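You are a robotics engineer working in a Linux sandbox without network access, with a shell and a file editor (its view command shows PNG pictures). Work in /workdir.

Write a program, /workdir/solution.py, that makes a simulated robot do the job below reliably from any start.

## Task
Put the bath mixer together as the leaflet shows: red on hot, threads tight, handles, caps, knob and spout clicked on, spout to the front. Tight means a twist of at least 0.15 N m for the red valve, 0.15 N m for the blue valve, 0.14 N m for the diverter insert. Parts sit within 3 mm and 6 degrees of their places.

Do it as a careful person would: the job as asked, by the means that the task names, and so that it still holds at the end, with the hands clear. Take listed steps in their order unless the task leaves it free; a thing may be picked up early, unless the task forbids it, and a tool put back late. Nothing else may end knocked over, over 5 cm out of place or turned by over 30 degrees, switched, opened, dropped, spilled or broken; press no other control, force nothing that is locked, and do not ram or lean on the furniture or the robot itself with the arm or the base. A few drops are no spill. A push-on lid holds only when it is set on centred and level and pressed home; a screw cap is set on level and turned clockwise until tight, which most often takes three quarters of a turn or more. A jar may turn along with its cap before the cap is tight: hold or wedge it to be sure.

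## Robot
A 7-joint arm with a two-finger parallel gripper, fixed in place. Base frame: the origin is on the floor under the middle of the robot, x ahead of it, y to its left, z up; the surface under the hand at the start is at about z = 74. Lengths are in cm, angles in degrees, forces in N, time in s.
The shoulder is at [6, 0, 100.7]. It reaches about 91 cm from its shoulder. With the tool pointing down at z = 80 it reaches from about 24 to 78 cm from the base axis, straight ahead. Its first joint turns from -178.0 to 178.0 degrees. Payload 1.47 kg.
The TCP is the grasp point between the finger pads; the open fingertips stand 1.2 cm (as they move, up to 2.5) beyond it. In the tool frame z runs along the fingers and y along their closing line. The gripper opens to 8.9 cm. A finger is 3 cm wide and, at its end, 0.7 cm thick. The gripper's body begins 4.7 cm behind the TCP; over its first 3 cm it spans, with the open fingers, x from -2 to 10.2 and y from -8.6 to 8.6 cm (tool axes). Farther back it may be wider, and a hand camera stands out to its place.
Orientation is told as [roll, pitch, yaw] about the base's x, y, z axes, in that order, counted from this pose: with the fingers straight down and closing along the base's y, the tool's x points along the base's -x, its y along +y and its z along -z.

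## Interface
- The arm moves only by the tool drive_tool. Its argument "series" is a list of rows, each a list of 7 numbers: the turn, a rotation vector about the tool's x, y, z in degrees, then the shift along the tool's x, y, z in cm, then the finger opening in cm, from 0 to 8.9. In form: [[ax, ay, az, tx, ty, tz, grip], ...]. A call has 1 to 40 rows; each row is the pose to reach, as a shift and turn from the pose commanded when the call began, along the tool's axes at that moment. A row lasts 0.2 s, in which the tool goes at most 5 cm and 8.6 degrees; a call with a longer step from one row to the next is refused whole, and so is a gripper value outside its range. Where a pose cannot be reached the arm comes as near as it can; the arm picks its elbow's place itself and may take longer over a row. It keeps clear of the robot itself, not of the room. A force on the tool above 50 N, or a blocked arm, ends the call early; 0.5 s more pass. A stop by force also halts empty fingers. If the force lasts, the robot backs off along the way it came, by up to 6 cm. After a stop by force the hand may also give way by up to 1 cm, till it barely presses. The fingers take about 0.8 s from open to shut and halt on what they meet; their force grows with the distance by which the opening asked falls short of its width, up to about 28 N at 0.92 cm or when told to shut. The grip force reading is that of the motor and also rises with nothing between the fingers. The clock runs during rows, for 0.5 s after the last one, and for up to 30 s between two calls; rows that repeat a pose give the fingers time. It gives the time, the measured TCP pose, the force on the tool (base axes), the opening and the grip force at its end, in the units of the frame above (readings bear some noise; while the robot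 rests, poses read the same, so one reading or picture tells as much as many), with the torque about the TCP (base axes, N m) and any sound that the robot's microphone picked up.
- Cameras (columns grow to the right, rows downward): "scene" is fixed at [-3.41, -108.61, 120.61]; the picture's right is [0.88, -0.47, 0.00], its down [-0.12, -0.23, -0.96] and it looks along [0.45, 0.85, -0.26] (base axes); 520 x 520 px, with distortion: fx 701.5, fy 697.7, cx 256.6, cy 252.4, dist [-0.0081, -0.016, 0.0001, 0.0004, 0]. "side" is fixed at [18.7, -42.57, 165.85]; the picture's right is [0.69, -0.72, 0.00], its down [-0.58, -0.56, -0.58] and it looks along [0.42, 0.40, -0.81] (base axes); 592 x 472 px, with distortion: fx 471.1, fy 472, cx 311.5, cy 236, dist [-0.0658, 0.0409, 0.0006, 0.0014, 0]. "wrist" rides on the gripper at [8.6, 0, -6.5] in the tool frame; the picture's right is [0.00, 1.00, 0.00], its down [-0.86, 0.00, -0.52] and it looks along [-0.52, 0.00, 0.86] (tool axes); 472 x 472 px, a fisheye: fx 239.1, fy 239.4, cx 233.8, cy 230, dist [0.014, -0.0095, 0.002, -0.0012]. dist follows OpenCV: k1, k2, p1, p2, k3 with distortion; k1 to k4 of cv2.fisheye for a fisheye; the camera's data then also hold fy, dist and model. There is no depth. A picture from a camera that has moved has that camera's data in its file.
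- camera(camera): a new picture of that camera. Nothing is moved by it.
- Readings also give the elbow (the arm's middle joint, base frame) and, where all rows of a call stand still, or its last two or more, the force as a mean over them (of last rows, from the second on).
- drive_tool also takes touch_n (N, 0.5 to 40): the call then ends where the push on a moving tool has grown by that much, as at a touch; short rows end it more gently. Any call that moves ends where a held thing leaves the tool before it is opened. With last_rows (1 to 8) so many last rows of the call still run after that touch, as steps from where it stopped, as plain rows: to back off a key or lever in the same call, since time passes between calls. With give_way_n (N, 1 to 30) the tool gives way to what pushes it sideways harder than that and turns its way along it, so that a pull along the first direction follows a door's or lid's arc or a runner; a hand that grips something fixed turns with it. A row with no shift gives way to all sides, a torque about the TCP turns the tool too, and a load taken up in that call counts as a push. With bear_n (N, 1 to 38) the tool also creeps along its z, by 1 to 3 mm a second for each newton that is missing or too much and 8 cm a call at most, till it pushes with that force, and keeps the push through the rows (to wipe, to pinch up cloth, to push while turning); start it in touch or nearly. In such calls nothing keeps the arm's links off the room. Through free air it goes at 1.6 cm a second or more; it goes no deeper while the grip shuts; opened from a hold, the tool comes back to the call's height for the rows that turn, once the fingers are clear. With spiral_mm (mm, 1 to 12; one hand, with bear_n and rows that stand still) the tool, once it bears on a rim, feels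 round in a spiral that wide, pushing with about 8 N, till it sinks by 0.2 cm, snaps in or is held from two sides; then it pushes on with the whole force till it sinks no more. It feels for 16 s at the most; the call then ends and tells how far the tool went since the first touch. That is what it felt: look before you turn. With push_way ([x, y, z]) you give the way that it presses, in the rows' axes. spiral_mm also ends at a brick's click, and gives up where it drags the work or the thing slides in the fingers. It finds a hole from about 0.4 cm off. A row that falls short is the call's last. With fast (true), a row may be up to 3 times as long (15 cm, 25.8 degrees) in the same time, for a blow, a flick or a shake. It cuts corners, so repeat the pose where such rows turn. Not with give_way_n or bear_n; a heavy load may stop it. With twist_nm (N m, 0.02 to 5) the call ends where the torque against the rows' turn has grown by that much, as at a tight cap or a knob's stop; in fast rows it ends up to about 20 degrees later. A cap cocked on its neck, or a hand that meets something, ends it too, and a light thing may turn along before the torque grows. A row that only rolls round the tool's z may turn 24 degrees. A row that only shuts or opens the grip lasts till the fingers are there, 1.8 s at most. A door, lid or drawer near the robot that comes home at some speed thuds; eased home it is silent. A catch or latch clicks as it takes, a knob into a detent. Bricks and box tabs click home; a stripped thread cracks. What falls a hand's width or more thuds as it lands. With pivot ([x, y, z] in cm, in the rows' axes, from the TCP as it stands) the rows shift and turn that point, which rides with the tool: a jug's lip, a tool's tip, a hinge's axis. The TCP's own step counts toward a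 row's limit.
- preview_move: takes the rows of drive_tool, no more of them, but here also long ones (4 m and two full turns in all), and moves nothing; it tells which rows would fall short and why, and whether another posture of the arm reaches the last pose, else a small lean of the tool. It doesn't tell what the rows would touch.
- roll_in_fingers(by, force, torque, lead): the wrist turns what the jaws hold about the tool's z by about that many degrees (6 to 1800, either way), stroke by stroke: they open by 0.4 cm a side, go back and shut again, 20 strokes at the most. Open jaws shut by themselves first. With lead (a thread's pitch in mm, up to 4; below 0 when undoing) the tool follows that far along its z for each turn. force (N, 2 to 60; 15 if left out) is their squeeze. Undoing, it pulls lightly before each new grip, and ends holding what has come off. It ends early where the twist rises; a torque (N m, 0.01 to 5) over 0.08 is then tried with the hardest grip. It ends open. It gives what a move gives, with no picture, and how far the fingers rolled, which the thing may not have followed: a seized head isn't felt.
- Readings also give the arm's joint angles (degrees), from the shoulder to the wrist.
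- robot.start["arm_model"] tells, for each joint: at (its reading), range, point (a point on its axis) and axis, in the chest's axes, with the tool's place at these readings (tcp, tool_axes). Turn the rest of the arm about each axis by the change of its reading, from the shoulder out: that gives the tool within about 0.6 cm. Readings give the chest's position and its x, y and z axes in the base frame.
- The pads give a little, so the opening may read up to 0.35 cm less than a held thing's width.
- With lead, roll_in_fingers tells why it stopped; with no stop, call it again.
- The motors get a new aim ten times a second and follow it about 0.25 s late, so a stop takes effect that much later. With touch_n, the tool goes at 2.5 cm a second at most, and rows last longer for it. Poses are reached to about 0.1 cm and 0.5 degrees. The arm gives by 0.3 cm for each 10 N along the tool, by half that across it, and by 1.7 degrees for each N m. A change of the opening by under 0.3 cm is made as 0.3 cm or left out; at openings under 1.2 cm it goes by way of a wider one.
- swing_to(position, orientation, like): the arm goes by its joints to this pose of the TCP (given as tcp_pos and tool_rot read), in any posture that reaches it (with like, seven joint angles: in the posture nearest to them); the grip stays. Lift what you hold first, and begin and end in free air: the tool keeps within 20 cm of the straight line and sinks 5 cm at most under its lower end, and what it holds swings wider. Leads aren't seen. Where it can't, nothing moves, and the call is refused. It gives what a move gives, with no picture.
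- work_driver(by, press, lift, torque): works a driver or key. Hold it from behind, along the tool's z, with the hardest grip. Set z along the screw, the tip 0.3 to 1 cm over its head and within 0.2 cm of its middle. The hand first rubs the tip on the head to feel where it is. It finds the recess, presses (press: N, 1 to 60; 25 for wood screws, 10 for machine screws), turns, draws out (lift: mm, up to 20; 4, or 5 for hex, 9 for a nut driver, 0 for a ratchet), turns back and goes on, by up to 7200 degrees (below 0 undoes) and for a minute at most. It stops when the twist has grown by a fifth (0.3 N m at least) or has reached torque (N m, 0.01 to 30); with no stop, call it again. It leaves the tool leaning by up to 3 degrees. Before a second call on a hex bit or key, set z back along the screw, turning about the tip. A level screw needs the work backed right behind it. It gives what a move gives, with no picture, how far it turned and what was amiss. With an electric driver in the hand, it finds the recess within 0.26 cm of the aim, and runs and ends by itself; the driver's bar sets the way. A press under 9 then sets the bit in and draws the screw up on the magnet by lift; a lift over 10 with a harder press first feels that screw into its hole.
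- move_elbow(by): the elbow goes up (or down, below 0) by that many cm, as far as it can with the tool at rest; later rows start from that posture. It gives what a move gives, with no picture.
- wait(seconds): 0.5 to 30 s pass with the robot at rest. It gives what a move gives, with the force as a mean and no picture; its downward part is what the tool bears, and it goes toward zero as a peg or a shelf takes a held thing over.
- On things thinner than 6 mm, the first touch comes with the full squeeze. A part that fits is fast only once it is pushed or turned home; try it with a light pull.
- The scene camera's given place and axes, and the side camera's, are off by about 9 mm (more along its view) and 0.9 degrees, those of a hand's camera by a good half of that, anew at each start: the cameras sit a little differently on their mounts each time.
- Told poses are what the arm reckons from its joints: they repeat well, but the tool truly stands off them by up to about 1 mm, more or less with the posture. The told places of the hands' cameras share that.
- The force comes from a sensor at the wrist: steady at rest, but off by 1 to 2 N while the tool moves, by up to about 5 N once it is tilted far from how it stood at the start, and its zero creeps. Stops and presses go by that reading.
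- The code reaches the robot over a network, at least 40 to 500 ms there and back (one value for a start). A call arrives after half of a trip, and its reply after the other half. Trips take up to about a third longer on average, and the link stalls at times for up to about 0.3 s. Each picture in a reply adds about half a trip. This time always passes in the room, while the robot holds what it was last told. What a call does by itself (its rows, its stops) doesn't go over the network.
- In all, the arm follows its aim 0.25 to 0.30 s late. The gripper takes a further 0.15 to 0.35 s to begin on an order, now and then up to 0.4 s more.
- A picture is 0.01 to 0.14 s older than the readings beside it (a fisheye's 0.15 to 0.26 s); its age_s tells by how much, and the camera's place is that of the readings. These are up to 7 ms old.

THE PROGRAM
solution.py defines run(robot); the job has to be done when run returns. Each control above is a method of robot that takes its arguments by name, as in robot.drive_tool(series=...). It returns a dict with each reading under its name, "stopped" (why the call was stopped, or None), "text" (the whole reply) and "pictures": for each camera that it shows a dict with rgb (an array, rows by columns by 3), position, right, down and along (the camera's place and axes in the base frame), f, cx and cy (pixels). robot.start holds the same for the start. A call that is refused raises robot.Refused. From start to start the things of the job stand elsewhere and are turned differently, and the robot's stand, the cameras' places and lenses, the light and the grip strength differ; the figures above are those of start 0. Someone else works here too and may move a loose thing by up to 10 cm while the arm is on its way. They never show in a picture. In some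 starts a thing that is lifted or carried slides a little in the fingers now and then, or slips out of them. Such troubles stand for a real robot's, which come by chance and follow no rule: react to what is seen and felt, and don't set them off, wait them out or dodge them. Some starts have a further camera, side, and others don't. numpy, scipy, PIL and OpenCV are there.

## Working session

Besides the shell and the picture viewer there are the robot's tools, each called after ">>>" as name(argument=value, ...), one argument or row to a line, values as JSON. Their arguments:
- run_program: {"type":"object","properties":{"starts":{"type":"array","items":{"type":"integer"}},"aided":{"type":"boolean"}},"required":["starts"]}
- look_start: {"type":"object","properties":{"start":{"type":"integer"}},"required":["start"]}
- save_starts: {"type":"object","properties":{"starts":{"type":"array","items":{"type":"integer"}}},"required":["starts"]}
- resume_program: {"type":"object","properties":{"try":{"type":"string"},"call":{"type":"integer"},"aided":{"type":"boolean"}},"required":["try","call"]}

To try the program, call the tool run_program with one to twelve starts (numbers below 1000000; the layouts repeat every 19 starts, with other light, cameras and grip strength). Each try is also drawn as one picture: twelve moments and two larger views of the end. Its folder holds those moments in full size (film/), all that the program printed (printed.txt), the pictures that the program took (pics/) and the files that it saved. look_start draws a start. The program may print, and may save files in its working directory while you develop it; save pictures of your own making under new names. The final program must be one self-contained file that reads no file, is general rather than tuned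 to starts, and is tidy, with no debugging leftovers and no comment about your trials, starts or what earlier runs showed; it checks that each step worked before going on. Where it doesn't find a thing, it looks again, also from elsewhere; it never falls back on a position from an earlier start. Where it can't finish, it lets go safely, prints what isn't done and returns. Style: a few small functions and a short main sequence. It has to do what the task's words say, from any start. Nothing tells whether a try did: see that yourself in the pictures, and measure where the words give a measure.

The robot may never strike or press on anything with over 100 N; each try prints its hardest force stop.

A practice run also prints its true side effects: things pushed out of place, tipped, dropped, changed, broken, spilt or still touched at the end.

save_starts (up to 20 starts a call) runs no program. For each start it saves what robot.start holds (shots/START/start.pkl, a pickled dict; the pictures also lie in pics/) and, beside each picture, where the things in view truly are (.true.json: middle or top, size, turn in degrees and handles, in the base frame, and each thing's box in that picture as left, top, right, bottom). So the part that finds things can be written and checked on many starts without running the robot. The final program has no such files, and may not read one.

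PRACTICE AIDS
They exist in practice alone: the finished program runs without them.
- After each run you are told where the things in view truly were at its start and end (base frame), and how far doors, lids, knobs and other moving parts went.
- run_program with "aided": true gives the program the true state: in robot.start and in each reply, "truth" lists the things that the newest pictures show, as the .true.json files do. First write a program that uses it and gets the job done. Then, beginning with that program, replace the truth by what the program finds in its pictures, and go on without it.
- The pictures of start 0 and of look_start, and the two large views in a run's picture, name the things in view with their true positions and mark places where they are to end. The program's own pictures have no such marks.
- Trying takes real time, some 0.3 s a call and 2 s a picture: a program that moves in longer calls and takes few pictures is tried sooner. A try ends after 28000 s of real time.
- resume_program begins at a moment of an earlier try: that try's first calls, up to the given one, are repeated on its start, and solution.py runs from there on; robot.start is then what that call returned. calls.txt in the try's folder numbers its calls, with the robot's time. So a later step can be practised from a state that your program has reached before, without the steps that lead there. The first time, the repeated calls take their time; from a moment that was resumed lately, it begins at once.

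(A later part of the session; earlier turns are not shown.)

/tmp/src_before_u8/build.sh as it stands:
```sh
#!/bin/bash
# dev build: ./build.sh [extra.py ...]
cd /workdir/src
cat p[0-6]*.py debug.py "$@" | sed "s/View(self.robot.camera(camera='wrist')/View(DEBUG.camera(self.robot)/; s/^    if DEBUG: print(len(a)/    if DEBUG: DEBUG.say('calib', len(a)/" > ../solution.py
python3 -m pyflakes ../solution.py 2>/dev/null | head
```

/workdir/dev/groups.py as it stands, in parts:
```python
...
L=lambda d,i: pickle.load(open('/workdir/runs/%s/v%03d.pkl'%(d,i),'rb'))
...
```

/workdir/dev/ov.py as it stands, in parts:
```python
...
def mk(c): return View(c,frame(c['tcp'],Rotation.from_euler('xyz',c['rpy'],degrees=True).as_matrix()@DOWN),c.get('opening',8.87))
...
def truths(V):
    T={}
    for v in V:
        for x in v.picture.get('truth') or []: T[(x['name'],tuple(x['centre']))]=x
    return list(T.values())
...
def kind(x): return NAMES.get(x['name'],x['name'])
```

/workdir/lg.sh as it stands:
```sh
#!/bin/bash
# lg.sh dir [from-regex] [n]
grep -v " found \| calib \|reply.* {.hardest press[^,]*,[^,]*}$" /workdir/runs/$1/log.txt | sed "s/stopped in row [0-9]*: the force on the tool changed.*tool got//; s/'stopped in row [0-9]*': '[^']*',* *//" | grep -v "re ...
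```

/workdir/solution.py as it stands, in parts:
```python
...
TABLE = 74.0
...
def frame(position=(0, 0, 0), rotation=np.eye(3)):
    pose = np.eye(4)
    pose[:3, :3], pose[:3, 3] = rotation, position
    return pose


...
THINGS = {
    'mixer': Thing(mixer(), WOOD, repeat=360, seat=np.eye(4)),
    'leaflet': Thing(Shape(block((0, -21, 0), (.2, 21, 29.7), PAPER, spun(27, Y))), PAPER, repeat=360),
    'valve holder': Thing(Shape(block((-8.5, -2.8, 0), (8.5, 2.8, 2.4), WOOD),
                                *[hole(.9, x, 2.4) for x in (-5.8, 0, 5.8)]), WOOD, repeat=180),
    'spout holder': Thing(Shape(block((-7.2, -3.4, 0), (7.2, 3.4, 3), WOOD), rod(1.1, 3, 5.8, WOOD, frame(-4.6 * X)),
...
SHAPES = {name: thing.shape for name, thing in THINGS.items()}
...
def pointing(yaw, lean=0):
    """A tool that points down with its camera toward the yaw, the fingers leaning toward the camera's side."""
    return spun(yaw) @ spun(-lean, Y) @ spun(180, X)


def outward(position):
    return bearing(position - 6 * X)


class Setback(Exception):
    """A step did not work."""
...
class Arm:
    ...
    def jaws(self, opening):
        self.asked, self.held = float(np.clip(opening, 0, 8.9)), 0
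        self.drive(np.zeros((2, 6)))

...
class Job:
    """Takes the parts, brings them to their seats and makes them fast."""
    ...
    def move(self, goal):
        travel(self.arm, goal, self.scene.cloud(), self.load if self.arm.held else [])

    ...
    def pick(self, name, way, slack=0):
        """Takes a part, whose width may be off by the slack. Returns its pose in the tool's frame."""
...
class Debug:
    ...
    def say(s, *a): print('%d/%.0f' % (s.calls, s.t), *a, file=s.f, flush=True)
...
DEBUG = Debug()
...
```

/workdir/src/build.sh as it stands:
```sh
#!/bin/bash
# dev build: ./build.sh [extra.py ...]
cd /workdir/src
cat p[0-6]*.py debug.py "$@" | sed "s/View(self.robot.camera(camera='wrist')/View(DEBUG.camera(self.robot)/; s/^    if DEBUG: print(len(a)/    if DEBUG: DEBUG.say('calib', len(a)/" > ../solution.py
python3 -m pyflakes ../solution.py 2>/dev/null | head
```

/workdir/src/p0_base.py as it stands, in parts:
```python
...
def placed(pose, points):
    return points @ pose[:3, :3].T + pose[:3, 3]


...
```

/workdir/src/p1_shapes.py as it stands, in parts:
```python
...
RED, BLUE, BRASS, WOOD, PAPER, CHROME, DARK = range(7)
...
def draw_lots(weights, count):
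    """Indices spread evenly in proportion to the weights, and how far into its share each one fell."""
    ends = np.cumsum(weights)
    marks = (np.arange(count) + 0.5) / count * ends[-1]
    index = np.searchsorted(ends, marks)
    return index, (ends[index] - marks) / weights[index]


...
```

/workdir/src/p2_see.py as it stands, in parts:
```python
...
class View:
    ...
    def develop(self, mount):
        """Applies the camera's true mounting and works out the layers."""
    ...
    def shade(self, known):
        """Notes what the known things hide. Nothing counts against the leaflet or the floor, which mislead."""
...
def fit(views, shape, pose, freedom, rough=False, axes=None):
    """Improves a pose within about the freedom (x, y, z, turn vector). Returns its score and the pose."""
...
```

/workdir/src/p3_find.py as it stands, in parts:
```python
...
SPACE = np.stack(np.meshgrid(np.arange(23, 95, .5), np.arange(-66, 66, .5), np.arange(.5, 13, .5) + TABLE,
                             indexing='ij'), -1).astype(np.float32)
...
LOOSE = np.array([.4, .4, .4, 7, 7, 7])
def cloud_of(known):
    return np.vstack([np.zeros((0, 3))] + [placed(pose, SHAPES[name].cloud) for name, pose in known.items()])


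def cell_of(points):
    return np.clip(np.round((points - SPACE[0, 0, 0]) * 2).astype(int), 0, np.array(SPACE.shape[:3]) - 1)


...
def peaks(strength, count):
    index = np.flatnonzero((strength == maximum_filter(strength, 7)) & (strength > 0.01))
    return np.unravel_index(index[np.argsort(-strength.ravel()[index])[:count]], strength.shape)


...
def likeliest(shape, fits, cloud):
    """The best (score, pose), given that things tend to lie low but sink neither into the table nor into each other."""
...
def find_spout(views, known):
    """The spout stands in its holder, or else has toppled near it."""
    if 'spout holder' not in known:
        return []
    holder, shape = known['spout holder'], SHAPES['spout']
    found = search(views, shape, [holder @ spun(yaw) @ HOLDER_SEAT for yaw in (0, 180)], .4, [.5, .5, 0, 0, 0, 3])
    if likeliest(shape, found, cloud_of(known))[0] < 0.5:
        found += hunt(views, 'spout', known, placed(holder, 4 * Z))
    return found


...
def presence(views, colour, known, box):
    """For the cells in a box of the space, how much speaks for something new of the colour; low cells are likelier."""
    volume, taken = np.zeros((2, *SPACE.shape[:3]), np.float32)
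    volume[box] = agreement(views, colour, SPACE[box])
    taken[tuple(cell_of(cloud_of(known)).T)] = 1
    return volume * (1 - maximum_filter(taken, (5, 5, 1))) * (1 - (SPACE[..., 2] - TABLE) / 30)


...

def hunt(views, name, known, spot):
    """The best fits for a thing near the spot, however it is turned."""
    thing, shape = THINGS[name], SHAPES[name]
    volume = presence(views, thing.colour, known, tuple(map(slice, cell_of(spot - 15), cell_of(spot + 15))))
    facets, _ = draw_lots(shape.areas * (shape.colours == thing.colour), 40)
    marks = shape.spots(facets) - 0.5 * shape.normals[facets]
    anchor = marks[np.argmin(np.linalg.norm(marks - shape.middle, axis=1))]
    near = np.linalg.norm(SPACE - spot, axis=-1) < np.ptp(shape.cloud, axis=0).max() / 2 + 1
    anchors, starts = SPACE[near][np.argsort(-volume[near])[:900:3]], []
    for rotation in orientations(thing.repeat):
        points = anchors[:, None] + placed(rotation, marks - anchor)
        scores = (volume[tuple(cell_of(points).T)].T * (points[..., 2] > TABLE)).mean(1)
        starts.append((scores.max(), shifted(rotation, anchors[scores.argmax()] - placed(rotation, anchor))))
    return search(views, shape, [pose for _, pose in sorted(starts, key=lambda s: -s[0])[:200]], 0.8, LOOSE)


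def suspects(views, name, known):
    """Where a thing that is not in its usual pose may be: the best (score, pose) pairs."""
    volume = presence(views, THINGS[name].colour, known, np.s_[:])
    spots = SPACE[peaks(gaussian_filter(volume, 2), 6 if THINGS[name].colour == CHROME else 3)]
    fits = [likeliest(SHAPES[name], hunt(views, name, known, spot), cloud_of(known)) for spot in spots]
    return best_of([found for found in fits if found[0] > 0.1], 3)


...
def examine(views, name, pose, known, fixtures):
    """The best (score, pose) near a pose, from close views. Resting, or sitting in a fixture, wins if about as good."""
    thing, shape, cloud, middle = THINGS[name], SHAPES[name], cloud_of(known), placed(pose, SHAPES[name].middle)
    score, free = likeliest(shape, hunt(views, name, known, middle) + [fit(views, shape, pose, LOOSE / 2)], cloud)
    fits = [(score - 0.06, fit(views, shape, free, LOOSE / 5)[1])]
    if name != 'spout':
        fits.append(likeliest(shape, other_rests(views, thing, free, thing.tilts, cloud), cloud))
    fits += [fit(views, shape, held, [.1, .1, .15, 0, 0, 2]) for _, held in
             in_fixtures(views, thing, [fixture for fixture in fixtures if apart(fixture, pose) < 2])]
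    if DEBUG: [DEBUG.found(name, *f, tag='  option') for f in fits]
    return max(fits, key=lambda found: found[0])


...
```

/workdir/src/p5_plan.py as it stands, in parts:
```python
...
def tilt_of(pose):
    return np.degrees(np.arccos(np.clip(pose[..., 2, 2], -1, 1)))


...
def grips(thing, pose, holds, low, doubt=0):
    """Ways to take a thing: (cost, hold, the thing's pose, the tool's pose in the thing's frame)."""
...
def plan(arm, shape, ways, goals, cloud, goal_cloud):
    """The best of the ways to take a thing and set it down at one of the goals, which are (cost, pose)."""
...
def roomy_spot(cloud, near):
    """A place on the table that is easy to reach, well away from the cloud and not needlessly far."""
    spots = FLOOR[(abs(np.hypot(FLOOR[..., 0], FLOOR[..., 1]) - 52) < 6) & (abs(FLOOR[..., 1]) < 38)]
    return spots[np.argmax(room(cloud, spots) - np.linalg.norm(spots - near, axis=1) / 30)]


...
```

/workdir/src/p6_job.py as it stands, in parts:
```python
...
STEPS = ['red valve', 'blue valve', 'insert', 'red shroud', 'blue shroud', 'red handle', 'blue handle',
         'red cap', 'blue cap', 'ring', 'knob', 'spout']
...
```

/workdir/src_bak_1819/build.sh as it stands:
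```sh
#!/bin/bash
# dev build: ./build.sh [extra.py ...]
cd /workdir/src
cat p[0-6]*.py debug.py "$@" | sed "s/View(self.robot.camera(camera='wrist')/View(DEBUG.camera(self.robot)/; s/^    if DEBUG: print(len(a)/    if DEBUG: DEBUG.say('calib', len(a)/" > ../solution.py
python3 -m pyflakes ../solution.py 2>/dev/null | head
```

```bash
cd /workdir; sed -i 's|(3 + (tilt / 35) \*\* 2, tilt)|(3 + tilt / 15, tilt)|' src/p5_plan.py; diff -r src_bak_1819 src | grep -v "^Only"
cat > dev/drop.py <<'E'


_set_on, _dropped = Job.set_on, set()
def dropping(self, name, way):
    if name not in DROPS or name in _dropped:
        return _set_on(self, name, way)
    _dropped.add(name)
    arm, pose = self.arm, way.pose
    rng = np.random.default_rng(int(abs(pose[0, 3] * 1000)))
    cloud = self.scene.cloud(name)
    spot = roomy_spot(cloud, np.array([58, pose[1, 3], TABLE]))
    if 'handle' in name or 'cap' in name:
        ways = [w for w in grips(THINGS[name], pose, THINGS[name].holds, -99) if (w[2] @ w[3])[2, 0] < -.45]
        steep = plan(arm, SHAPES[name], ways, [(0, pose)], cloud, cloud)
        way = steep if steep.grip is not None else way
    self.pick(name, way)
    for _ in range(30):
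        goal = frame(spot + rng.uniform(9, 12) * Z) @ pointing(outward(spot) + rng.uniform(-25, 25), rng.uniform(60, 105))
        with suppress(NoWay):
            self.move(goal)
            break
    arm.jaws(8.9)
    DEBUG.say('DROPPED', name, 'turned to', round(tilt_of(arm.pose @ np.linalg.inv(way.grip))))
    raise Setback('dropped by the harness')
Job.set_on = dropping
DROPS = ['red shroud', 'red handle', 'blue handle', 'red cap', 'ring', 'knob']
E
src/build.sh ../dev/drop.py; python3 -c "import ast;ast.parse(open('solution.py').read())"
```

```text
diff -r src_bak_1819/debug.py src/debug.py
13c13
<         if s.calls > 1800 or s.t - s.t0 > 2600: raise KeyboardInterrupt('watchdog')
---
>         if s.calls > 3000 or s.t - s.t0 > 5000: raise KeyboardInterrupt('watchdog')
diff -r src_bak_1819/p1_shapes.py src/p1_shapes.py
93,94c93,95
<     return Shape(lathe([(.9, 1, DARK), (1.7, 0, CHROME), (2.05, 0, CHROME), (2.05, 1.2, CHROME), (1.87, 1.6, CHROME),
<                         (1.35, 2.2, CHROME), (.9, 2.2, DARK), (.9, 1.6, DARK)]))
---
>     return Shape(lathe([(.87, 1.6, CHROME), (1.45, 1.3, CHROME), (1.45, 0, CHROME), (2.05, 0, CHROME),
>                         (2.05, 1.2, CHROME), (1.87, 1.6, CHROME), (1.33, 2.2, CHROME), (.87, 2.2, DARK),
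>                         (.87, 1.6, DARK)]))
103,104c104,106
<     return Shape(lathe([(0, 0, DARK), (1, 0, DARK), (1, .5, CHROME), (1, 1.7, CHROME), (1.2, 1.7, CHROME),
<                         (1.2, 2.1, CHROME), (1.05, 2.35, CHROME), (0, 2.4, CHROME)]))
---
>     return Shape(lathe([(0, .6, DARK), (.32, .6, DARK), (.32, 0, CHROME), (1, 0, CHROME), (1, .45, DARK),
>                         (.92, .7, CHROME), (1.03, 1.5, CHROME), (1.2, 1.8, CHROME), (1.2, 2.1, CHROME),
>                         (1.15, 2.2, CHROME), (0, 2.4, CHROME)]))
217a220
> OFF_TABLE = np.array([((-99, -99, 0), (22, 99, 199))])  # a box around the robot, up to the table's front edge
diff -r src_bak_1819/p2_see.py src/p2_see.py
101c101
<         """Notes what the known things hide. Nothing counts in front of the leaflet, whose drawings mislead."""
---
>         """Notes what the known things hide. Nothing counts against the leaflet or the floor, which mislead."""
104a105
>         self.depth *= self.depth_of(OFF_TABLE, np.eye(4)) == 999
diff -r src_bak_1819/p3_find.py src/p3_find.py
133c133,135
<         found += other_rests(views, thing, likeliest(shape, found, cloud)[1], thing.tilts[1:], cloud, 0.05)
---
>         score, best = likeliest(shape, found, cloud)
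>         for pose in [best] if score > 0.6 else [pose for _, pose in found]:
>             found += other_rests(views, thing, pose, thing.tilts[1:], cloud, 0.05)
```

>>> run_program(
  starts=[230,232,235,239],
  aided=true,
)

```text
start 230: the program ran to its end; ended at 1999 s after 993 calls; force stops 0; side effects: none; picture: runs/043_start230/film.png
truly, at the start (base frame, cm): chrome shroud middle [43.3, 3.0, 75.1], turned -140.0 degrees; chrome shroud middle [74.2, -8.2, 75.1], turned 85.0 degrees; spout ring middle [40.8, -16.8, 74.5], turned 48.0 degrees; red valve middle [73.4, -17.0, 75.2], turned 158.0 degrees; blue valve middle [46.4, 17.7, 75.2], turned -63.0 degrees; red cross handle middle [48.3, -39.3, 75.3], turned -95.0 degrees; blue cross handle middle [60.2, -43.5, 75.3], turned -29.0 degrees; red index cap middle [52.8, -8.1, 74.8], turned 14.0 degrees; blue index cap middle [52.1, -14.1, 74.8], turned -98.0 degrees; diverter insert middle [61.2, 31.7, 75.2], turned -178.0 degrees; diverter knob middle [60.3, 15.3, 75.2], turned -35.0 degrees; swan spout middle [47.2, -28.4, 80.5], turned -113.0 degrees; valve holder middle [59.0, 9.0, 75.2], turned -90.0 degrees; spout holder middle [47.3, -28.5, 76.9], turned -113.0 degrees
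truly, at the end (base frame, cm): 
red shroud: dropped by the harness
red handle: dropped by the harness
blue handle: dropped by the harness
blue handle: it slipped out of the fingers
red cap: dropped by the harness
ring: dropped by the harness
knob: dropped by the harness
The mixer is put together.

start 232: the program ran to its end; ended at 1669 s after 886 calls; force stops 0; side effects: none; picture: runs/043_start232/film.png
truly, at the start (base frame, cm): chrome shroud middle [73.6, 1.2, 75.1], turned 21.0 degrees; chrome shroud middle [72.2, 16.2, 75.1], turned 138.0 degrees; spout ring middle [41.6, -17.4, 74.5], turned -175.0 degrees; red valve middle [68.4, 38.1, 75.2], turned 96.0 degrees; blue valve middle [44.9, 4.8, 75.2], turned -44.0 degrees; red cross handle middle [48.9, -35.6, 75.3], turned 27.0 degrees; blue cross handle middle [63.0, -35.4, 75.3], turned -58.0 degrees; red index cap middle [51.5, -1.1, 74.8], turned -99.0 degrees; blue index cap middle [51.3, -9.1, 74.8], turned 88.0 degrees; diverter insert middle [54.0, -1.7, 75.4], turned -172.0 degrees; diverter knob middle [50.5, 24.8, 75.2], turned 2.0 degrees; swan spout middle [59.4, -13.2, 77.1], turned -114.0 degrees; valve holder middle [59.0, 19.0, 75.2], turned -90.0 degrees
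truly, at the end (base frame, cm): chrome shroud middle [62.0, -8.5, 83.9], turned -56.0 degrees; chrome shroud middle [62.0, 6.5, 83.9], turned -104.0 degrees; spout ring middle [41.6, -17.4, 74.5], turned -175.0 degrees; red valve middle [62.0, 6.5, 83.9], turned 150.0 degrees; blue valve middle [62.0, -8.5, 83.9], turned 165.0 degrees; red cross handle middle [62.0, 6.5, 86.5], turned -91.0 degrees; blue cross handle middle [62.0, -8.5, 86.5], turned 180.0 degrees; red index cap middle [46.3, 35.8, 74.8], turned -101.0 degrees; blue index cap middle [51.3, -9.1, 74.8], turned 88.0 degrees; diverter insert middle [66.6, -1.0, 83.6], turned 169.0 degrees; diverter knob middle [50.5, 24.8, 75.2], turned 2.0 degrees; swan spout middle [41.7, 20.3, 75.4], turned 25.0 degrees; valve holder middle [59.0, 19.0, 75.2], turned -90.0 degrees; leaflet middle [90.7, -7.0, 87.3], turned -85.0 degrees; spout holder middle [58.9, -21.1, 76.9], turned -91.0 degrees
red shroud: dropped by the harness
red handle: dropped by the harness
blue handle: dropped by the harness
red cap: dropped by the harness
red cap: it was not found
red cap: it was not found
red cap: it was not found
red cap: it was not found
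red cap: it was not found
Not done: red cap, blue cap, ring, knob, spout

start 235: the program ran to its end; ended at 1948 s after 1011 calls; force stops 0; side effects: none; picture: runs/043_start235/film.png
truly, at the start (base frame, cm): chrome shroud middle [52.8, -2.0, 75.1], turned 177.0 degrees; chrome shroud middle [64.9, 22.7, 75.1], turned -52.0 degrees; spout ring middle [80.3, 5.1, 74.5], turned 26.0 degrees; red valve middle [45.2, -0.6, 75.2], turned -178.0 degrees; blue valve middle [58.2, 25.7, 75.2], turned 135.0 degrees; red cross handle middle [44.4, -29.4, 75.3], turned -49.0 degrees; blue cross handle middle [79.6, -33.6, 75.3], turned -38.0 degrees; red index cap middle [57.8, -9.5, 74.8], turned 124.0 degrees; blue index cap middle [58.3, -14.6, 74.8], turned 124.0 degrees; diverter insert middle [50.4, -11.3, 75.2], turned -30.0 degrees; diverter knob middle [60.1, 36.5, 75.2], turned -131.0 degrees; swan spout middle [65.7, -26.0, 80.5], turned -83.0 degrees
truly, at the end (base frame, cm): chrome shroud middle [67.0, 1.5, 83.9], turned 165.0 degrees; chrome shroud middle [67.0, -13.5, 83.9], turned -66.0 degrees; spout ring middle [80.3, 5.1, 74.5], turned 26.0 degrees; red valve middle [67.0, 1.5, 83.9], turned 180.0 degrees; blue valve middle [67.0, -13.5, 83.9], turned 109.0 degrees; red cross handle middle [67.0, 1.5, 86.5], turned -90.0 degrees; blue cross handle middle [67.0, -13.5, 86.5], turned 90.0 degrees; red index cap middle [50.4, 16.7, 74.8], turned 5.0 degrees; blue index cap middle [58.3, -14.6, 74.8], turned 124.0 degrees; diverter insert middle [71.6, -6.0, 83.6], turned -87.0 degrees; diverter knob middle [60.1, 36.5, 75.2], turned -131.0 degrees; swan spout middle [65.7, -26.0, 80.5], turned -83.0 degrees; valve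 holder middle [64.0, 14.0, 75.2], turned -90.0 degrees; spout holder middle [65.8, -26.0, 76.9], turned -83.0 degrees; leaflet middle [95.6, -0.5, 87.3], turned -91.0 degrees
red shroud: dropped by the harness
red handle: dropped by the harness
blue handle: it slipped out of the fingers
blue handle: the fingers did not get it
blue handle: it slipped out of the fingers
red cap: dropped by the harness
red cap: it was not found
red cap: it was not found
red cap: it was not found
red cap: it was not found
red cap: it was not found
Not done: red cap, blue cap, ring, knob, spout

start 239: the program ran to its end; ended at 2119 s after 964 calls; force stops 1, the hardest at 63 N; side effects: none; picture: runs/043_start239/film.png
truly, at the start (base frame, cm): chrome shroud middle [74.3, 28.2, 75.1], turned -17.0 degrees; chrome shroud middle [74.7, 0.0, 75.1], turned 57.0 degrees; spout ring middle [47.4, 1.6, 74.5], turned 67.0 degrees; red valve middle [73.5, 17.7, 75.2], turned 168.0 degrees; blue valve middle [64.9, 37.2, 75.2], turned 152.0 degrees; red cross handle middle [42.0, -30.7, 75.3], turned -73.0 degrees; blue cross handle middle [64.5, -30.6, 75.3], turned -53.0 degrees; red index cap middle [50.1, -5.4, 74.8], turned -110.0 degrees; blue index cap middle [49.9, -11.5, 74.8], turned -86.0 degrees; diverter insert middle [54.2, 28.0, 75.2], turned -154.0 degrees; diverter knob middle [66.9, 28.2, 75.2], turned 5.0 degrees; swan spout middle [50.0, -18.6, 80.5], turned -89.0 degrees; valve holder middle [59.0, 19.0, 75.2], turned -90.0 degrees
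truly, at the end (base frame, cm): chrome shroud middle [61.9, -8.5, 83.9], turned -80.0 degrees; chrome shroud middle [62.0, 6.5, 83.9], turned 114.0 degrees; spout ring middle [61.9, -1.0, 82.3], turned 135.0 degrees; red valve middle [62.0, 6.5, 83.9], turned 90.0 degrees; blue valve middle [62.0, -8.5, 83.9], turned 165.0 degrees; red cross handle middle [62.0, 6.5, 86.5], turned 89.0 degrees; blue cross handle middle [62.0, -8.5, 86.5], turned 0.0 degrees; red index cap middle [62.0, 6.5, 88.1], turned 137.0 degrees; blue index cap middle [62.0, -8.5, 88.2], turned -175.0 degrees; diverter insert middle [66.6, -1.0, 83.6], turned 168.0 degrees; diverter knob middle [66.6, -1.0, 85.6], turned 21.0 degrees; swan spout middle [58.0, -1.0, 86.5], turned -89.0 degrees; spout holder middle [50.1, -18.6, 76.9], turned -89.0 degrees; valve holder middle [59.0, 19.0, 75.2], turned -90.0 degrees; leaflet middle [91.6, 8.6, 87.3], turned -82.0 degrees
red shroud: dropped by the harness
blue shroud: it is not where it was seen
red handle: dropped by the harness
blue handle: dropped by the harness
red cap: dropped by the harness
ring: dropped by the harness
knob: dropped by the harness
The mixer is put together.
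```

```bash
cd /workdir; for s in 232 235; do ./lg.sh 043_start$s "DROPPED red cap" 16; grep " found red cap" runs/043_start$s/log.txt | tail -5; done; for s in 230 232 235 239; do echo "== $s"; grep -E "DROPPED|NEW PLACE" runs/043_start$s/log.txt | cut -c1-100 | awk '/DROPPED/{print; n=1; next} n{print; n=0}'; done; grep -n "force" runs/043_start239/log.txt | grep -v "force on the tool changed" | cut -c1-260 | head
```

```text
648/1338 DROPPED red cap turned to 108
648/1338 !!!! Setback('dropped by the harness')
655/1347 NEW PLACE red index cap [46.3, 35.8, 74.8] tilt 180
679/1376 guess red cap 0.2 [62.53 6.55 88.2 ] tilt 0 e [-16.23 29.25 -13.4 ] tilt 180 yaw -101.0
693/1399 option red cap -0.58 [62.09 6.47 87.52] tilt 173 e [-15.79 29.33 -12.72] tilt 180 yaw -101.0
693/1399 option red cap -0.46 [62.16 6.49 87.6 ] tilt 180 e [-15.86 29.31 -12.8 ] tilt 180 yaw -101.0
693/1399 option red cap 0.34 [62.09 6.53 87.59] tilt 0 e [-15.79 29.27 -12.79] tilt 180 yaw -101.0
693/1399 !!!! Setback('it was not found')
724/1445 guess red cap 0.22 [62.59 6.16 88.2 ] tilt 0 e [-16.29 29.64 -13.4 ] tilt 180 yaw -101.0
738/1470 option red cap -0.22 [62.84 4.19 87.55] tilt 66 e [-16.54 31.61 -12.75] tilt 180 yaw -101.0
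738/1470 option red cap -0.09 [62.85 3.64 88.69] tilt 90 e [-16.55 32.16 -13.89] tilt 180 yaw -101.0
738/1470 option red cap 0.32 [62.1 6.55 87.62] tilt 0 e [-15.8 29.25 -12.82] tilt 180 yaw -101.0
738/1470 !!!! Setback('it was not found')
769/1511 guess red cap 0.21 [62.58 6.19 88.2 ] tilt 0 e [-16.28 29.61 -13.4 ] tilt 180 yaw -101.0
783/1534 option red cap -0.27 [62.3 3.78 85.79] tilt 57 e [-16. 32.02 -10.99] tilt 180 yaw -101.0
783/1534 option red cap 0.07 [61.57 3.08 82.54] tilt 90 e [-15.27 32.72 -7.74] tilt 180 yaw -101.0
679/1376 found red cap None
724/1445 found red cap None
769/1511 found red cap None
814/1576 found red cap None
859/1638 found red cap None
699/1470 DROPPED red cap turned to 70
699/1470 !!!! Setback('dropped by the harness')
706/1479 NEW PLACE red index cap [50.4, 16.7, 74.8] tilt 180
730/1514 guess red cap 0.33 [66.39 1.27 88.2 ] tilt 0 e [-15.99 15.43 -13.4 ] tilt 180 yaw 5.0
744/1540 option red cap -0.31 [64. 1.09 86.64] tilt 90 e [-13.6 15.61 -11.84] tilt 180 yaw 5.0
744/1540 option red cap -0.16 [64.19 1.35 87.85] tilt 90 e [-13.79 15.35 -13.05] tilt 180 yaw 5.0
744/1540 option red cap 0.25 [66.71 1.44 88.32] tilt 0 e [-16.31 15.26 -13.52] tilt 180 yaw 5.0
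744/1540 !!!! Setback('it was not found')
775/1585 guess red cap 0.33 [66.39 1.28 88.2 ] tilt 0 e [-15.99 15.42 -13.4 ] tilt 180 yaw 5.0
789/1613 option red cap -0.32 [65.7 -0.26 85.87] tilt 130 e [-15.3 16.96 -11.07] tilt 180 yaw 5.0
789/1613 option red cap -0.33 [65.76 0.5 85.6 ] tilt 90 e [-15.36 16.2 -10.8 ] tilt 180 yaw 5.0
789/1613 option red cap 0.29 [66.89 1.6 87.52] tilt 0 e [-16.49 15.1 -12.72] tilt 180 yaw 5.0
789/1613 guess red cap 0.13 [61.04 1.21 75.63] tilt 49 e [-10.64 15.49 -0.83] tilt 180 yaw 5.0
810/1644 option red cap 0.05 [61.1 1.59 74.98] tilt 72 e [-10.7 15.11 -0.18] tilt 180 yaw 5.0
810/1644 option red cap 0.08 [61.22 2.13 75.15] tilt 90 e [-10.82 14.57 -0.35] tilt 180 yaw 5.0
810/1644 !!!! Setback('it was not found')
730/1514 found red cap None
775/1585 found red cap None
840/1687 found red cap None
905/1789 found red cap None
963/1883 found red cap None
== 230
182/608 DROPPED red shroud turned to 81
189/618    NEW PLACE chrome shroud [42.1, 21.9, 75.1] tilt 0
323/852 DROPPED red handle turned to 99
330/862    NEW PLACE red cross handle [56.3, 17.9, 75.3] tilt 0
419/1022 DROPPED blue handle turned to 65
426/1032    NEW PLACE blue cross handle [48.7, 45.8, 75.3] tilt 0
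614/1374 DROPPED red cap turned to 66
621/1384    NEW PLACE red index cap [46.4, 18.5, 74.8] tilt 0
731/1561 DROPPED ring turned to 61
833/1740 DROPPED knob turned to 66
== 232
249/683 DROPPED red shroud turned to 63
256/691    NEW PLACE chrome shroud [41.9, 33.2, 75.1] tilt 180
412/959 DROPPED red handle turned to 91
419/971    NEW PLACE red cross handle [51.7, -47.5, 75.3] tilt 180
552/1185 DROPPED blue handle turned to 64
559/1197    NEW PLACE blue cross handle [44.1, -40.1, 75.3] tilt 0
648/1338 DROPPED red cap turned to 108
655/1347    NEW PLACE red index cap [46.3, 35.8, 74.8] tilt 180
== 235
180/583 DROPPED red shroud turned to 61
187/592    NEW PLACE chrome shroud [31.5, 9.7, 75.1] tilt 0
295/762 DROPPED red handle turned to 96
302/774    NEW PLACE red cross handle [43.5, -42.0, 75.3] tilt 0
699/1470 DROPPED red cap turned to 70
706/1479    NEW PLACE red index cap [50.4, 16.7, 74.8] tilt 180
== 239
176/626 DROPPED red shroud turned to 69
183/636    NEW PLACE chrome shroud [32.8, 12.1, 75.1] tilt 0
338/947 DROPPED red handle turned to 99
345/960    NEW PLACE red cross handle [43.2, -42.2, 75.3] tilt 0
435/1122 DROPPED blue handle turned to 61
442/1136    NEW PLACE blue cross handle [48.9, -50.2, 75.3] tilt 180
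577/1400 DROPPED red cap turned to 62
584/1411    NEW PLACE red index cap [43.6, 22.1, 75.0] tilt 43
734/1687 DROPPED ring turned to 61
741/1697    NEW PLACE spout ring [54.4, 35.3, 74.5] tilt 0
823/1862 DROPPED knob turned to 76
830/1872    NEW PLACE diverter knob [57.8, 28.6, 75.1] tilt 81
185:647/1537    reply [40.36, 22.28, 76.9] [-1.5, -0.8, 5.6] 2.24 stopped in row 9: the force on the tool passed its limit at 63 N (the  {}
```

```bash
cd /workdir; ./lg.sh 043_start239 "DROPPED red cap" 34; grep -E "^6(4[3-9]|50) " runs/043_start239/trace.txt | cut -c1-200; ./lg.sh 043_start232 "DROPPED red handle" 28 | grep -v spot;  ./lg.sh 043_start235 "===== blue handle" 60 | grep -v spot
```

```text
577/1400 DROPPED red cap turned to 62
577/1400 !!!! Setback('dropped by the harness')
584/1411 NEW PLACE red index cap [43.6, 22.1, 75.0] tilt 43
608/1448 guess red cap 0.76 [43.57 22.1 74.92] tilt 46 e [0.03 0. 0.08] tilt 43 yaw -87.0
621/1479 option red cap 0.9 [43.6 22.07 75.01] tilt 42 e [ 0. 0.03 -0.01] tilt 43 yaw -87.0
621/1479 option red cap 0.87 [43.53 22.04 75.01] tilt 50 e [ 0.07 0.06 -0.01] tilt 43 yaw -87.0
621/1479 guess red cap 0.68 [43.46 22.15 74.59] tilt 7 e [ 0.14 -0.05 0.41] tilt 43 yaw -87.0
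621/1479 guess red cap 0.21 [62.03 6.58 88.2 ] tilt 0 e [-18.43 15.52 -13.2 ] tilt 43 yaw -87.0
621/1479 ===== red cap
634/1501 option red cap 0.9 [43.6 22.07 75.07] tilt 42 e [ 0. 0.03 -0.07] tilt 43 yaw -87.0
634/1501 option red cap 0.86 [43.51 22.05 75.01] tilt 50 e [ 0.09 0.05 -0.01] tilt 43 yaw -87.0
634/1501 plan 2.54 [43.6 22.07 77.12] yaw 170 lean -20 roll 0 open 3.9 -> [40.3 22.31 76.31] yaw 30 lean 22 roll 0
638/1517 spot v144 0.94 moved [-0.17 0.01 0. ] e [ 0.18 0.04 -0.07] tilt 43 yaw -87.0
641/1522 spot v145 0.78 moved [-0.23 -0.19 0. ] e [ 0.37 0.09 -0.07] tilt 43 yaw -87.0
643/1524 gripped v146 o 2.24 e [ 0.18 -0.02 -0.07] tilt 43 yaw -87.0 
654/1549 NEW PLACE red index cap [41.6, 22.8, 74.8] tilt 0
663/1563 option red cap 0.91 [41.47 22.76 74.75] tilt 10 e [0.13 0.04 0.05] tilt 0 yaw 133.0
663/1563 option red cap 0.95 [41.53 22.81 74.8 ] tilt 0 e [ 0.07 -0.01 0. ] tilt 0 yaw 133.0
663/1563 plan 1.24 [41.53 22.81 77.15] yaw -3 lean 0 roll 0 open 3.9 -> [61.94 6.52 90.6 ] yaw 0 lean 0 roll 0
666/1574 spot v151 0.76 moved [ 0.11 -0.01 0. ] e [-0.03 0. 0. ] tilt 0 yaw 133.0
669/1579 spot v152 0.63 moved [-0.01 0.01 0. ] e [-0.02 -0. 0. ] tilt 0 yaw 133.0
671/1581 gripped v153 o 2.28 e [-0.03 0.03 0. ] tilt 0 yaw 133.0 
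676/1588 above v154 o 2.28 e [-0.06 0.02 0.01] tilt 0 yaw 137.0 
677/1591 reply [62.09, 6.54, 90.54] [0.9, 0.0, 0.4] 2.28 {'heard': 'snap'}
679/1592 touched v155 o 2.28 e [-0.08 -0.03 -0.01] tilt 0 yaw 137.0 from goal [ 0.14 0.01 -0.14]
685/1603 top -0.01 1
689/1611 press [-1.2 0.3 15.6] -0.01 1
691/1612 true [([62.0, 6.5, 88.1], 137.0, 0)]
691/1612 ===== blue cap
691/1612 plan 1.67 [ 49.78 -10.83 77.15] yaw 90 lean 0 roll 0 open 3.9 -> [62.65 -8.48 90.6 ] yaw 0 lean 0 roll 0
695/1622 spot v156 0.95 moved [-0.01 0.02 0. ] e [0.13 0.01 0. ] tilt 0 yaw -86.0
698/1626 spot v157 0.83 moved [0.06 0.01 0. ] e [ 0.07 -0. 0. ] tilt 0 yaw -86.0
700/1629 gripped v158 o 2.28 e [0. 0.01 0. ] tilt 1 yaw -86.0 
705/1637 above v159 o 2.28 e [-0.01 0.03 0.03] tilt 1 yaw -176.0 
644 1525.9 [43.51, 22.07, 81.17] [0.0, -19.9, -8.2] [-0.6, -0.5, 0.6] 2.24 [20.0, 4.1, 11.1, 145.8, -43.1, 19.5, -101.3] 
645 1532.9 [40.26, 22.21, 82.31] [0.1, 22.3, -150.2] [-0.5, -0.3, 0.5] 2.24 [19.3, -3.9, 13.1, 159.5, -6.2, 2.1, 8.9] 
646 1534.2 [40.14, 22.3, 80.29] [-0.4, 22.4, -149.7] [-0.2, -0.4, 0.8] 2.24 [14.4, 1.1, 13.6, 158.8, -24.6, -2.4, 22.3] 
647 1536.9 [40.36, 22.28, 76.9] [0.1, 22.4, -150.1] [-1.5, -0.8, 5.6] 2.24 [35.8, 12.9, -15.9, 144.2, -99.2, -6.9, 91.8] stopped in row 9: the force on the tool passed its limit at 
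648 1538.2 [40.28, 22.21, 76.91] [0.0, 22.6, -150.1] [-1.5, -0.6, 5.9] 2.24 [33.6, 12.9, -13.6, 143.6, -102.9, -6.5, 95.3] stopped in row 2: the force on the tool changed by as much a
649 1540.5 [40.26, 22.21, 76.89] [0.1, 22.5, -150.1] [-0.6, -0.4, 0.7] 3.25 [34.1, 12.8, -14.1, 143.8, -101.9, -6.5, 94.3] 
650 1542.3 [40.39, 22.35, 81.37] [0.1, 22.5, -150.1] [-0.6, -0.5, 0.7] 3.25 [22.4, -1.4, 7.7, 159.0, -16.2, -0.1, 16.5] 
412/959 DROPPED red handle turned to 91
412/959 !!!! Setback('dropped by the harness')
419/971 NEW PLACE red cross handle [51.7, -47.5, 75.3] tilt 180
443/996 guess red handle 0.68 [ 51.78 -47.65 75.31] tilt 180 e [-0.08 0.15 -0.01] tilt 180 yaw 103.0
457/1027 option red handle 0.72 [ 51.75 -47.58 75.3 ] tilt 178 e [-0.05 0.08 -0. ] tilt 180 yaw 103.0
457/1027 option red handle 0.77 [ 51.75 -47.59 75.3 ] tilt 180 e [-0.05 0.09 0. ] tilt 180 yaw 103.0
457/1027 guess red handle 0.1 [52.11 -1.27 75.49] tilt 28 e [ -0.41 -46.23 -0.19] tilt 180 yaw 103.0
457/1027 guess red handle 0.08 [61.54 6.24 86.56] tilt 0 e [ -9.84 -53.74 -11.26] tilt 180 yaw 103.0
457/1027 ===== red handle
470/1046 option red handle 0.74 [ 51.79 -47.58 75.26] tilt 178 e [-0.09 0.08 0.04] tilt 180 yaw 103.0
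470/1046 option red handle 0.78 [ 51.76 -47.58 75.3 ] tilt 180 e [-0.06 0.08 0. ] tilt 180 yaw 103.0
470/1046 plan 21.43 [ 51.91 -47.54 76.8 ] yaw 193 lean -30 roll 0 open 7.5 -> [ 38.94 -36.44 76.83] yaw -45 lean 60 roll 0
479/1078 gripped v108 o 5.88 e [ 0.08 0.11 -0. ] tilt 180 yaw 103.0 
494/1101 NEW PLACE red cross handle [37.3, -35.0, 75.3] tilt 0
503/1112 option red handle 0.76 [ 37.42 -34.99 75.32] tilt 1 e [-0.12 -0.01 -0.02] tilt 0 yaw -133.0
503/1112 option red handle 0.83 [ 37.41 -35.01 75.3 ] tilt 0 e [-0.11 0.01 0. ] tilt 0 yaw -133.0
503/1112 plan 1.08 [ 37.41 -35.01 76.91] yaw 2 lean 0 roll 0 open 6.3 -> [62.11 6.51 88.23] yaw 45 lean 0 roll 0
511/1126 gripped v115 o 4.74 e [-0.16 0.05 0. ] tilt 0 yaw -134.0 
516/1133 above v116 o 4.74 e [-0.08 -0.11 -0. ] tilt 0 yaw -90.0 
519/1136 touched v117 o 4.74 e [-0.15 -0.07 -0. ] tilt 0 yaw -90.0 from goal [ 0.05 0.06 -0.02]
525/1146 square 4.74 [-0.4 1.1 2.4] [-0.13, 0.05, -0.02]
531/1156 top 0.23 0
536/1164 reply [62.07, 6.49, 90.35] [-0.1, 0.0, 17.9] 0.0 {'heard': 'snap'}
536/1164 press [-0.1 0. 17.9] 0.12 1
380/897 ===== blue handle
380/897 plan 4.63 [ 78.85 -33.73 77.05] yaw 7 lean 30 roll 0 open 6.3 -> [ 66.5 -13.02 88.37] yaw -45 lean 30 roll 0
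388/909 gripped v81 o 4.68 e [ 0.12 -0.01 0. ] tilt 1 yaw -39.0 
391/913 !!!! Setback('it slipped out of the fingers')
422/957 guess blue handle 0.69 [ 76.56 -28.74 75.3 ] tilt 179 
436/990 option blue handle 0.69 [ 76.52 -28.77 75.33] tilt 179 
436/990 option blue handle 0.75 [ 76.52 -28.76 75.3 ] tilt 180 
436/990 guess blue handle 0.1 [ 67.21 -13.65 86.56] tilt 0 
436/990 ===== blue handle
449/1010 option blue handle 0.69 [ 76.52 -28.76 75.32] tilt 179 
449/1010 option blue handle 0.75 [ 76.53 -28.75 75.3 ] tilt 180 
449/1010 plan 35.1 [ 76.62 -28.89 76.89] yaw -57 lean 15 roll -0 open 6.2 -> [ 40.62 -37.12 76.89] yaw -45 lean 15 roll 0
457/1038 !!!! Setback('the fingers did not get it')
464/1050 NEW PLACE blue cross handle [77.0, -28.8, 75.3] tilt 180
488/1078 guess blue handle 0.7 [ 76.98 -28.76 75.32] tilt 179 e [ 0.02 -0.04 -0.02] tilt 180 yaw 79.0
502/1111 option blue handle 0.72 [ 76.97 -28.76 75.31] tilt 179 e [ 0.03 -0.04 -0.01] tilt 180 yaw 79.0
502/1111 option blue handle 0.76 [ 76.96 -28.78 75.3 ] tilt 180 e [ 0.04 -0.02 0. ] tilt 180 yaw 79.0
502/1111 guess blue handle 0.07 [ 67.04 -13.59 86.56] tilt 0 e [ 9.96 -15.21 -11.26] tilt 180 yaw 79.0
502/1111 ===== blue handle
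515/1129 option blue handle 0.69 [ 76.98 -28.78 75.32] tilt 179 e [ 0.02 -0.02 -0.02] tilt 180 yaw 79.0
515/1129 option blue handle 0.76 [ 76.98 -28.78 75.3 ] tilt 180 e [ 0.02 -0.02 0. ] tilt 180 yaw 79.0
515/1129 plan 34.42 [ 77.07 -28.92 76.89] yaw -57 lean 15 roll -0 open 6.2 -> [ 40.62 -37.12 76.89] yaw -45 lean 15 roll 0
523/1157 gripped v120 o 4.56 e [ 0.13 0.03 -0. ] tilt 180 yaw 79.0 
524/1159 !!!! Setback('it slipped out of the fingers')
556/1201 guess blue handle 0.68 [ 77.27 -29.16 75.33] tilt 179 e [ 0.03 -0.04 -0.03] tilt 180 yaw 71.0
571/1236 option blue handle 0.69 [ 77.29 -29.16 75.28] tilt 179 e [ 0.01 -0.04 0.02] tilt 180 yaw 71.0
571/1236 option blue handle 0.75 [ 77.3 -29.15 75.3 ] tilt 180 e [ 0. -0.05 0. ] tilt 180 yaw 71.0
571/1236 guess blue handle 0.11 [ 67.13 -13.68 86.56] tilt 0 e [ 10.17 -15.52 -11.26] tilt 180 yaw 71.0
571/1236 ===== blue handle
584/1255 option blue handle 0.69 [ 77.3 -29.15 75.29] tilt 179 e [ 0. -0.05 0.01] tilt 180 yaw 71.0
584/1255 option blue handle 0.74 [ 77.28 -29.15 75.3 ] tilt 180 e [ 0.02 -0.05 0. ] tilt 180 yaw 71.0
584/1255 plan 34.63 [ 77.7 -29.29 76.64] yaw -19 lean 15 roll 0 open 7.5 -> [ 40.82 -37.32 76.64] yaw -45 lean 15 roll 0
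592/1283 gripped v140 o 5.88 e [ 0.04 -0. 0. ] tilt 180 yaw 71.0 
614/1316 option blue handle 0.68 [ 40.5 -36.94 75.27] tilt 177 
614/1316 option blue handle 0.73 [ 40.53 -36.92 75.3 ] tilt 180 
614/1316 plan 21.24 [ 40.42 -36.81 76.8 ] yaw -45 lean -30 roll 0 open 7.5 -> [ 39.44 -35.94 76.83] yaw -45 lean 60 roll 0
622/1344 gripped v147 o 5.88 e [ 0.03 -0.05 -0. ] tilt 180 yaw 45.0 
639/1371 NEW PLACE blue cross handle [37.8, -32.8, 75.3] tilt 0
648/1383 option blue handle 0.57 [ 37.8 -32.79 76.24] tilt 177 e [-0. -0.01 -0.94] tilt 0 yaw 120.0
648/1383 option blue handle 0.77 [ 37.79 -32.74 75.3 ] tilt 0 e [ 0.01 -0.06 0. ] tilt 0 yaw 120.0
648/1383 plan 1.03 [ 37.79 -32.74 76.91] yaw -15 lean 0 roll 0 open 6.3 -> [ 66.97 -13.49 88.23] yaw -45 lean 0 roll 0
656/1399 gripped v154 o 4.72 e [ 0.15 0.01 -0. ] tilt 0 yaw 120.0 
661/1405 above v155 o 4.72 e [ 0.09 -0.11 0.06] tilt 0 yaw 90.0 
665/1410 touched v156 o 4.72 e [ 0.06 -0.02 -0.03] tilt 0 yaw 90.0 from goal [-0.03 0.01 0.01]
671/1422 square 4.72 [ 0. -0.6 0.4] [0.12, -0.01, -0.02]
677/1432 top 0.11 0
681/1438 reply [66.91, -13.47, 90.24] [-0.2, -0.4, 14.1] 0.0 {'heard': 'snap'}
682/1440 press [-0.4 -0.5 15.1] 0.01 1
```

```bash
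cd /workdir; python3 - <<'E'
def sub(p,old,new):
    s=open(p).read(); assert s.count(old)==1,(p,old); open(p,'w').write(s.replace(old,new))
p='src/p3_find.py'
sub(p,"found += hunt(views, 'spout', known, placed(holder, 4 * Z))","found += hunt(views, THINGS['spout'], CHROME, known, placed(holder, 4 * Z))")
sub(p,'''def hunt(views, name, known, spot):
    """The best fits for a thing near the spot, however it is turned."""
    thing, shape = THINGS[name], SHAPES[name]
    volume = presence(views, thing.colour, known, tuple(map(slice, cell_of(spot - 15), cell_of(spot + 15))))
    facets, _ = draw_lots(shape.areas * (shape.colours == thing.colour), 40)
''','''def hunt(views, thing, colour, known, spot):
    """The best fits for a thing near the spot, however it is turned, led by one of its colours."""
    shape = thing.shape
    volume = presence(views, colour, known, tuple(map(slice, cell_of(spot - 15), cell_of(spot + 15))))
    facets, _ = draw_lots(shape.areas * (shape.colours == colour), 40)
''')
sub(p,'''    """Where a thing that is not in its usual pose may be: the best (score, pose) pairs."""
    volume = presence(views, THINGS[name].colour, known, np.s_[:])
    spots = SPACE[peaks(gaussian_filter(volume, 2), 6 if THINGS[name].colour == CHROME else 3)]
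    fits = [likeliest(SHAPES[name], hunt(views, name, known, spot), cloud_of(known)) for spot in spots]
''','''    """The best (score, pose) pairs for a thing in any pose. Upside down, it may show nothing but chrome."""
    thing, fits = THINGS[name], []
    for colour in {thing.colour, CHROME} if 180 in thing.tilts else {thing.colour}:
        volume = gaussian_filter(presence(views, colour, known, np.s_[:]), 2)
        fits += [likeliest(thing.shape, hunt(views, thing, colour, known, spot), cloud_of(known))
                 for spot in SPACE[peaks(volume, 6 if colour == CHROME else 3)]]
''')
sub(p,'''    score, free = likeliest(shape, hunt(views, name, known, middle) + [fit(views, shape, pose, LOOSE / 2)], cloud)
''','''    fits = hunt(views, thing, thing.colour, known, middle) + [fit(views, shape, pose, LOOSE / 2)]
    score, free = likeliest(shape, fits, cloud)
''')
E
grep -n "hunt(" src/*.py | cut -c1-140
cd dev; export OMP_NUM_THREADS=1 OPENBLAS_NUM_THREADS=1; cat > capt.py <<'E'
from groups import *
def tours(d):
    n=len(glob.glob('/workdir/runs/%s/v*.pkl'%d)); C=[]
    for i in range(n): c=L(d,i); C.append((c['tcp'],len(c['done'])))
    return [(i,C[i][1]) for i in range(16,n-8) if all(abs(t[2]-97)<.3 for t,_ in C[i:i+9]) and abs(abs(C[i][0][1])-14)<.5]
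if __name__=='__main__':
  for d in sys.argv[1:]:
    for i,k in tours(d):
        name=STEPS[k-1]
        if 'cap' not in name: continue
        cs=[L(d,j) for j in range(i,i+9)]; V=[mk(c).develop(c['mount']) for c in cs]; known={a:b for a,b in cs[0]['known'].items() if a!=name}
        for v in V: v.shade(known)
        t=time.time(); S=suspects(V,name,known); x=[x for x in truths(V) if kind(x)==name]
        print(d,i,name,'%.0fs'%(time.time()-t),x and (x[0]['centre'],x[0]['tilt']),' | '.join('%.2f %s t%.0f'%(s,placed(p,SHAPES[name].middle).round(1),tilt_of(p)) for s,p in S),flush=True)
E
python3 capt.py 043_start232 043_start230 > /tmp/a.out & python3 capt.py 043_start235 043_start239 038_start99; wait; cat /tmp/a.out
```

```text
src/p3_find.py:120:        found += hunt(views, THINGS['spout'], CHROME, known, placed(holder, 4 * Z))
src/p3_find.py:166:def hunt(views, thing, colour, known, spot):
src/p3_find.py:187:        fits += [likeliest(thing.shape, hunt(views, thing, colour, known, spot), cloud_of(known))
src/p3_find.py:201:    fits = hunt(views, thing, thing.colour, known, middle) + [fit(views, shape, pose, LOOSE / 2)]
043_start235 160 red cap 29s ([50.4, 16.7, 74.8], 180) 0.83 [50.4 16.8 75. ] t176 | 0.34 [25.2 -4.9 74.7] t157 | 0.26 [25.1  5.2 74.4] t165
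043_start235 173 red cap 25s ([50.4, 16.7, 74.8], 180) 0.82 [50.4 16.8 75. ] t176 | 0.35 [25.7 -5.4 75.9] t162 | 0.25 [25.   5.2 74.3] t164
043_start235 190 red cap 27s ([50.4, 16.7, 74.8], 180) 0.82 [50.4 16.8 75.1] t174 | 0.36 [25.4 -5.  75. ] t157 | 0.25 [25.1  5.2 74.4] t161
043_start235 207 red cap 27s ([50.4, 16.7, 74.8], 180) 0.83 [50.4 16.8 75. ] t174 | 0.36 [25.4 -5.  74.9] t145 | 0.30 [25.2  5.3 74.7] t129
043_start235 224 red cap 27s ([50.4, 16.7, 74.8], 180) 0.83 [50.4 16.8 75. ] t176 | 0.30 [25.2 -4.9 74.7] t155 | 0.23 [25.2 11.4 74.6] t139
043_start239 127 red cap 29s ([43.6, 22.1, 75.0], 43) 0.76 [43.6 22.1 74.9] t46 | 0.11 [63.8 18.9 78.3] t157 | 0.11 [42.7 21.6 78.5] t16
043_start232 142 red cap 24s ([46.3, 35.8, 74.8], 180) 0.61 [46.4 35.8 74.7] t169 | 0.19 [45.1 17.7 77.1] t121 | 0.16 [61.8 -1.1 84.9] t166
043_start232 155 red cap 23s ([46.3, 35.8, 74.8], 180) 0.62 [46.5 35.9 74.8] t174 | 0.22 [ 42.9 -16.3  77.7] t68
043_start232 168 red cap 23s ([46.3, 35.8, 74.8], 180) 0.65 [46.5 35.9 74.9] t174 | 0.25 [42.3 16.2 77.6] t135 | 0.12 [61.8 -1.1 84.8] t166
043_start232 181 red cap 20s ([46.3, 35.8, 74.8], 180) 0.57 [46.4 35.9 74.7] t6 | 0.22 [42.3 16.3 77.6] t124 | 0.14 [ 41.8 -17.3  74.9] t12
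043_start232 194 red cap 23s ([46.3, 35.8, 74.8], 180) 0.63 [46.4 35.9 74.8] t175 | 0.30 [42.3 16.2 77.8] t131
043_start230 137 red cap 24s ([46.4, 18.5, 74.8], 0) 0.92 [46.5 18.5 74.9] t8 | 0.30 [44.9 18.9 81. ] t54 | 0.23 [39.9 59.8 74.5] t149
```

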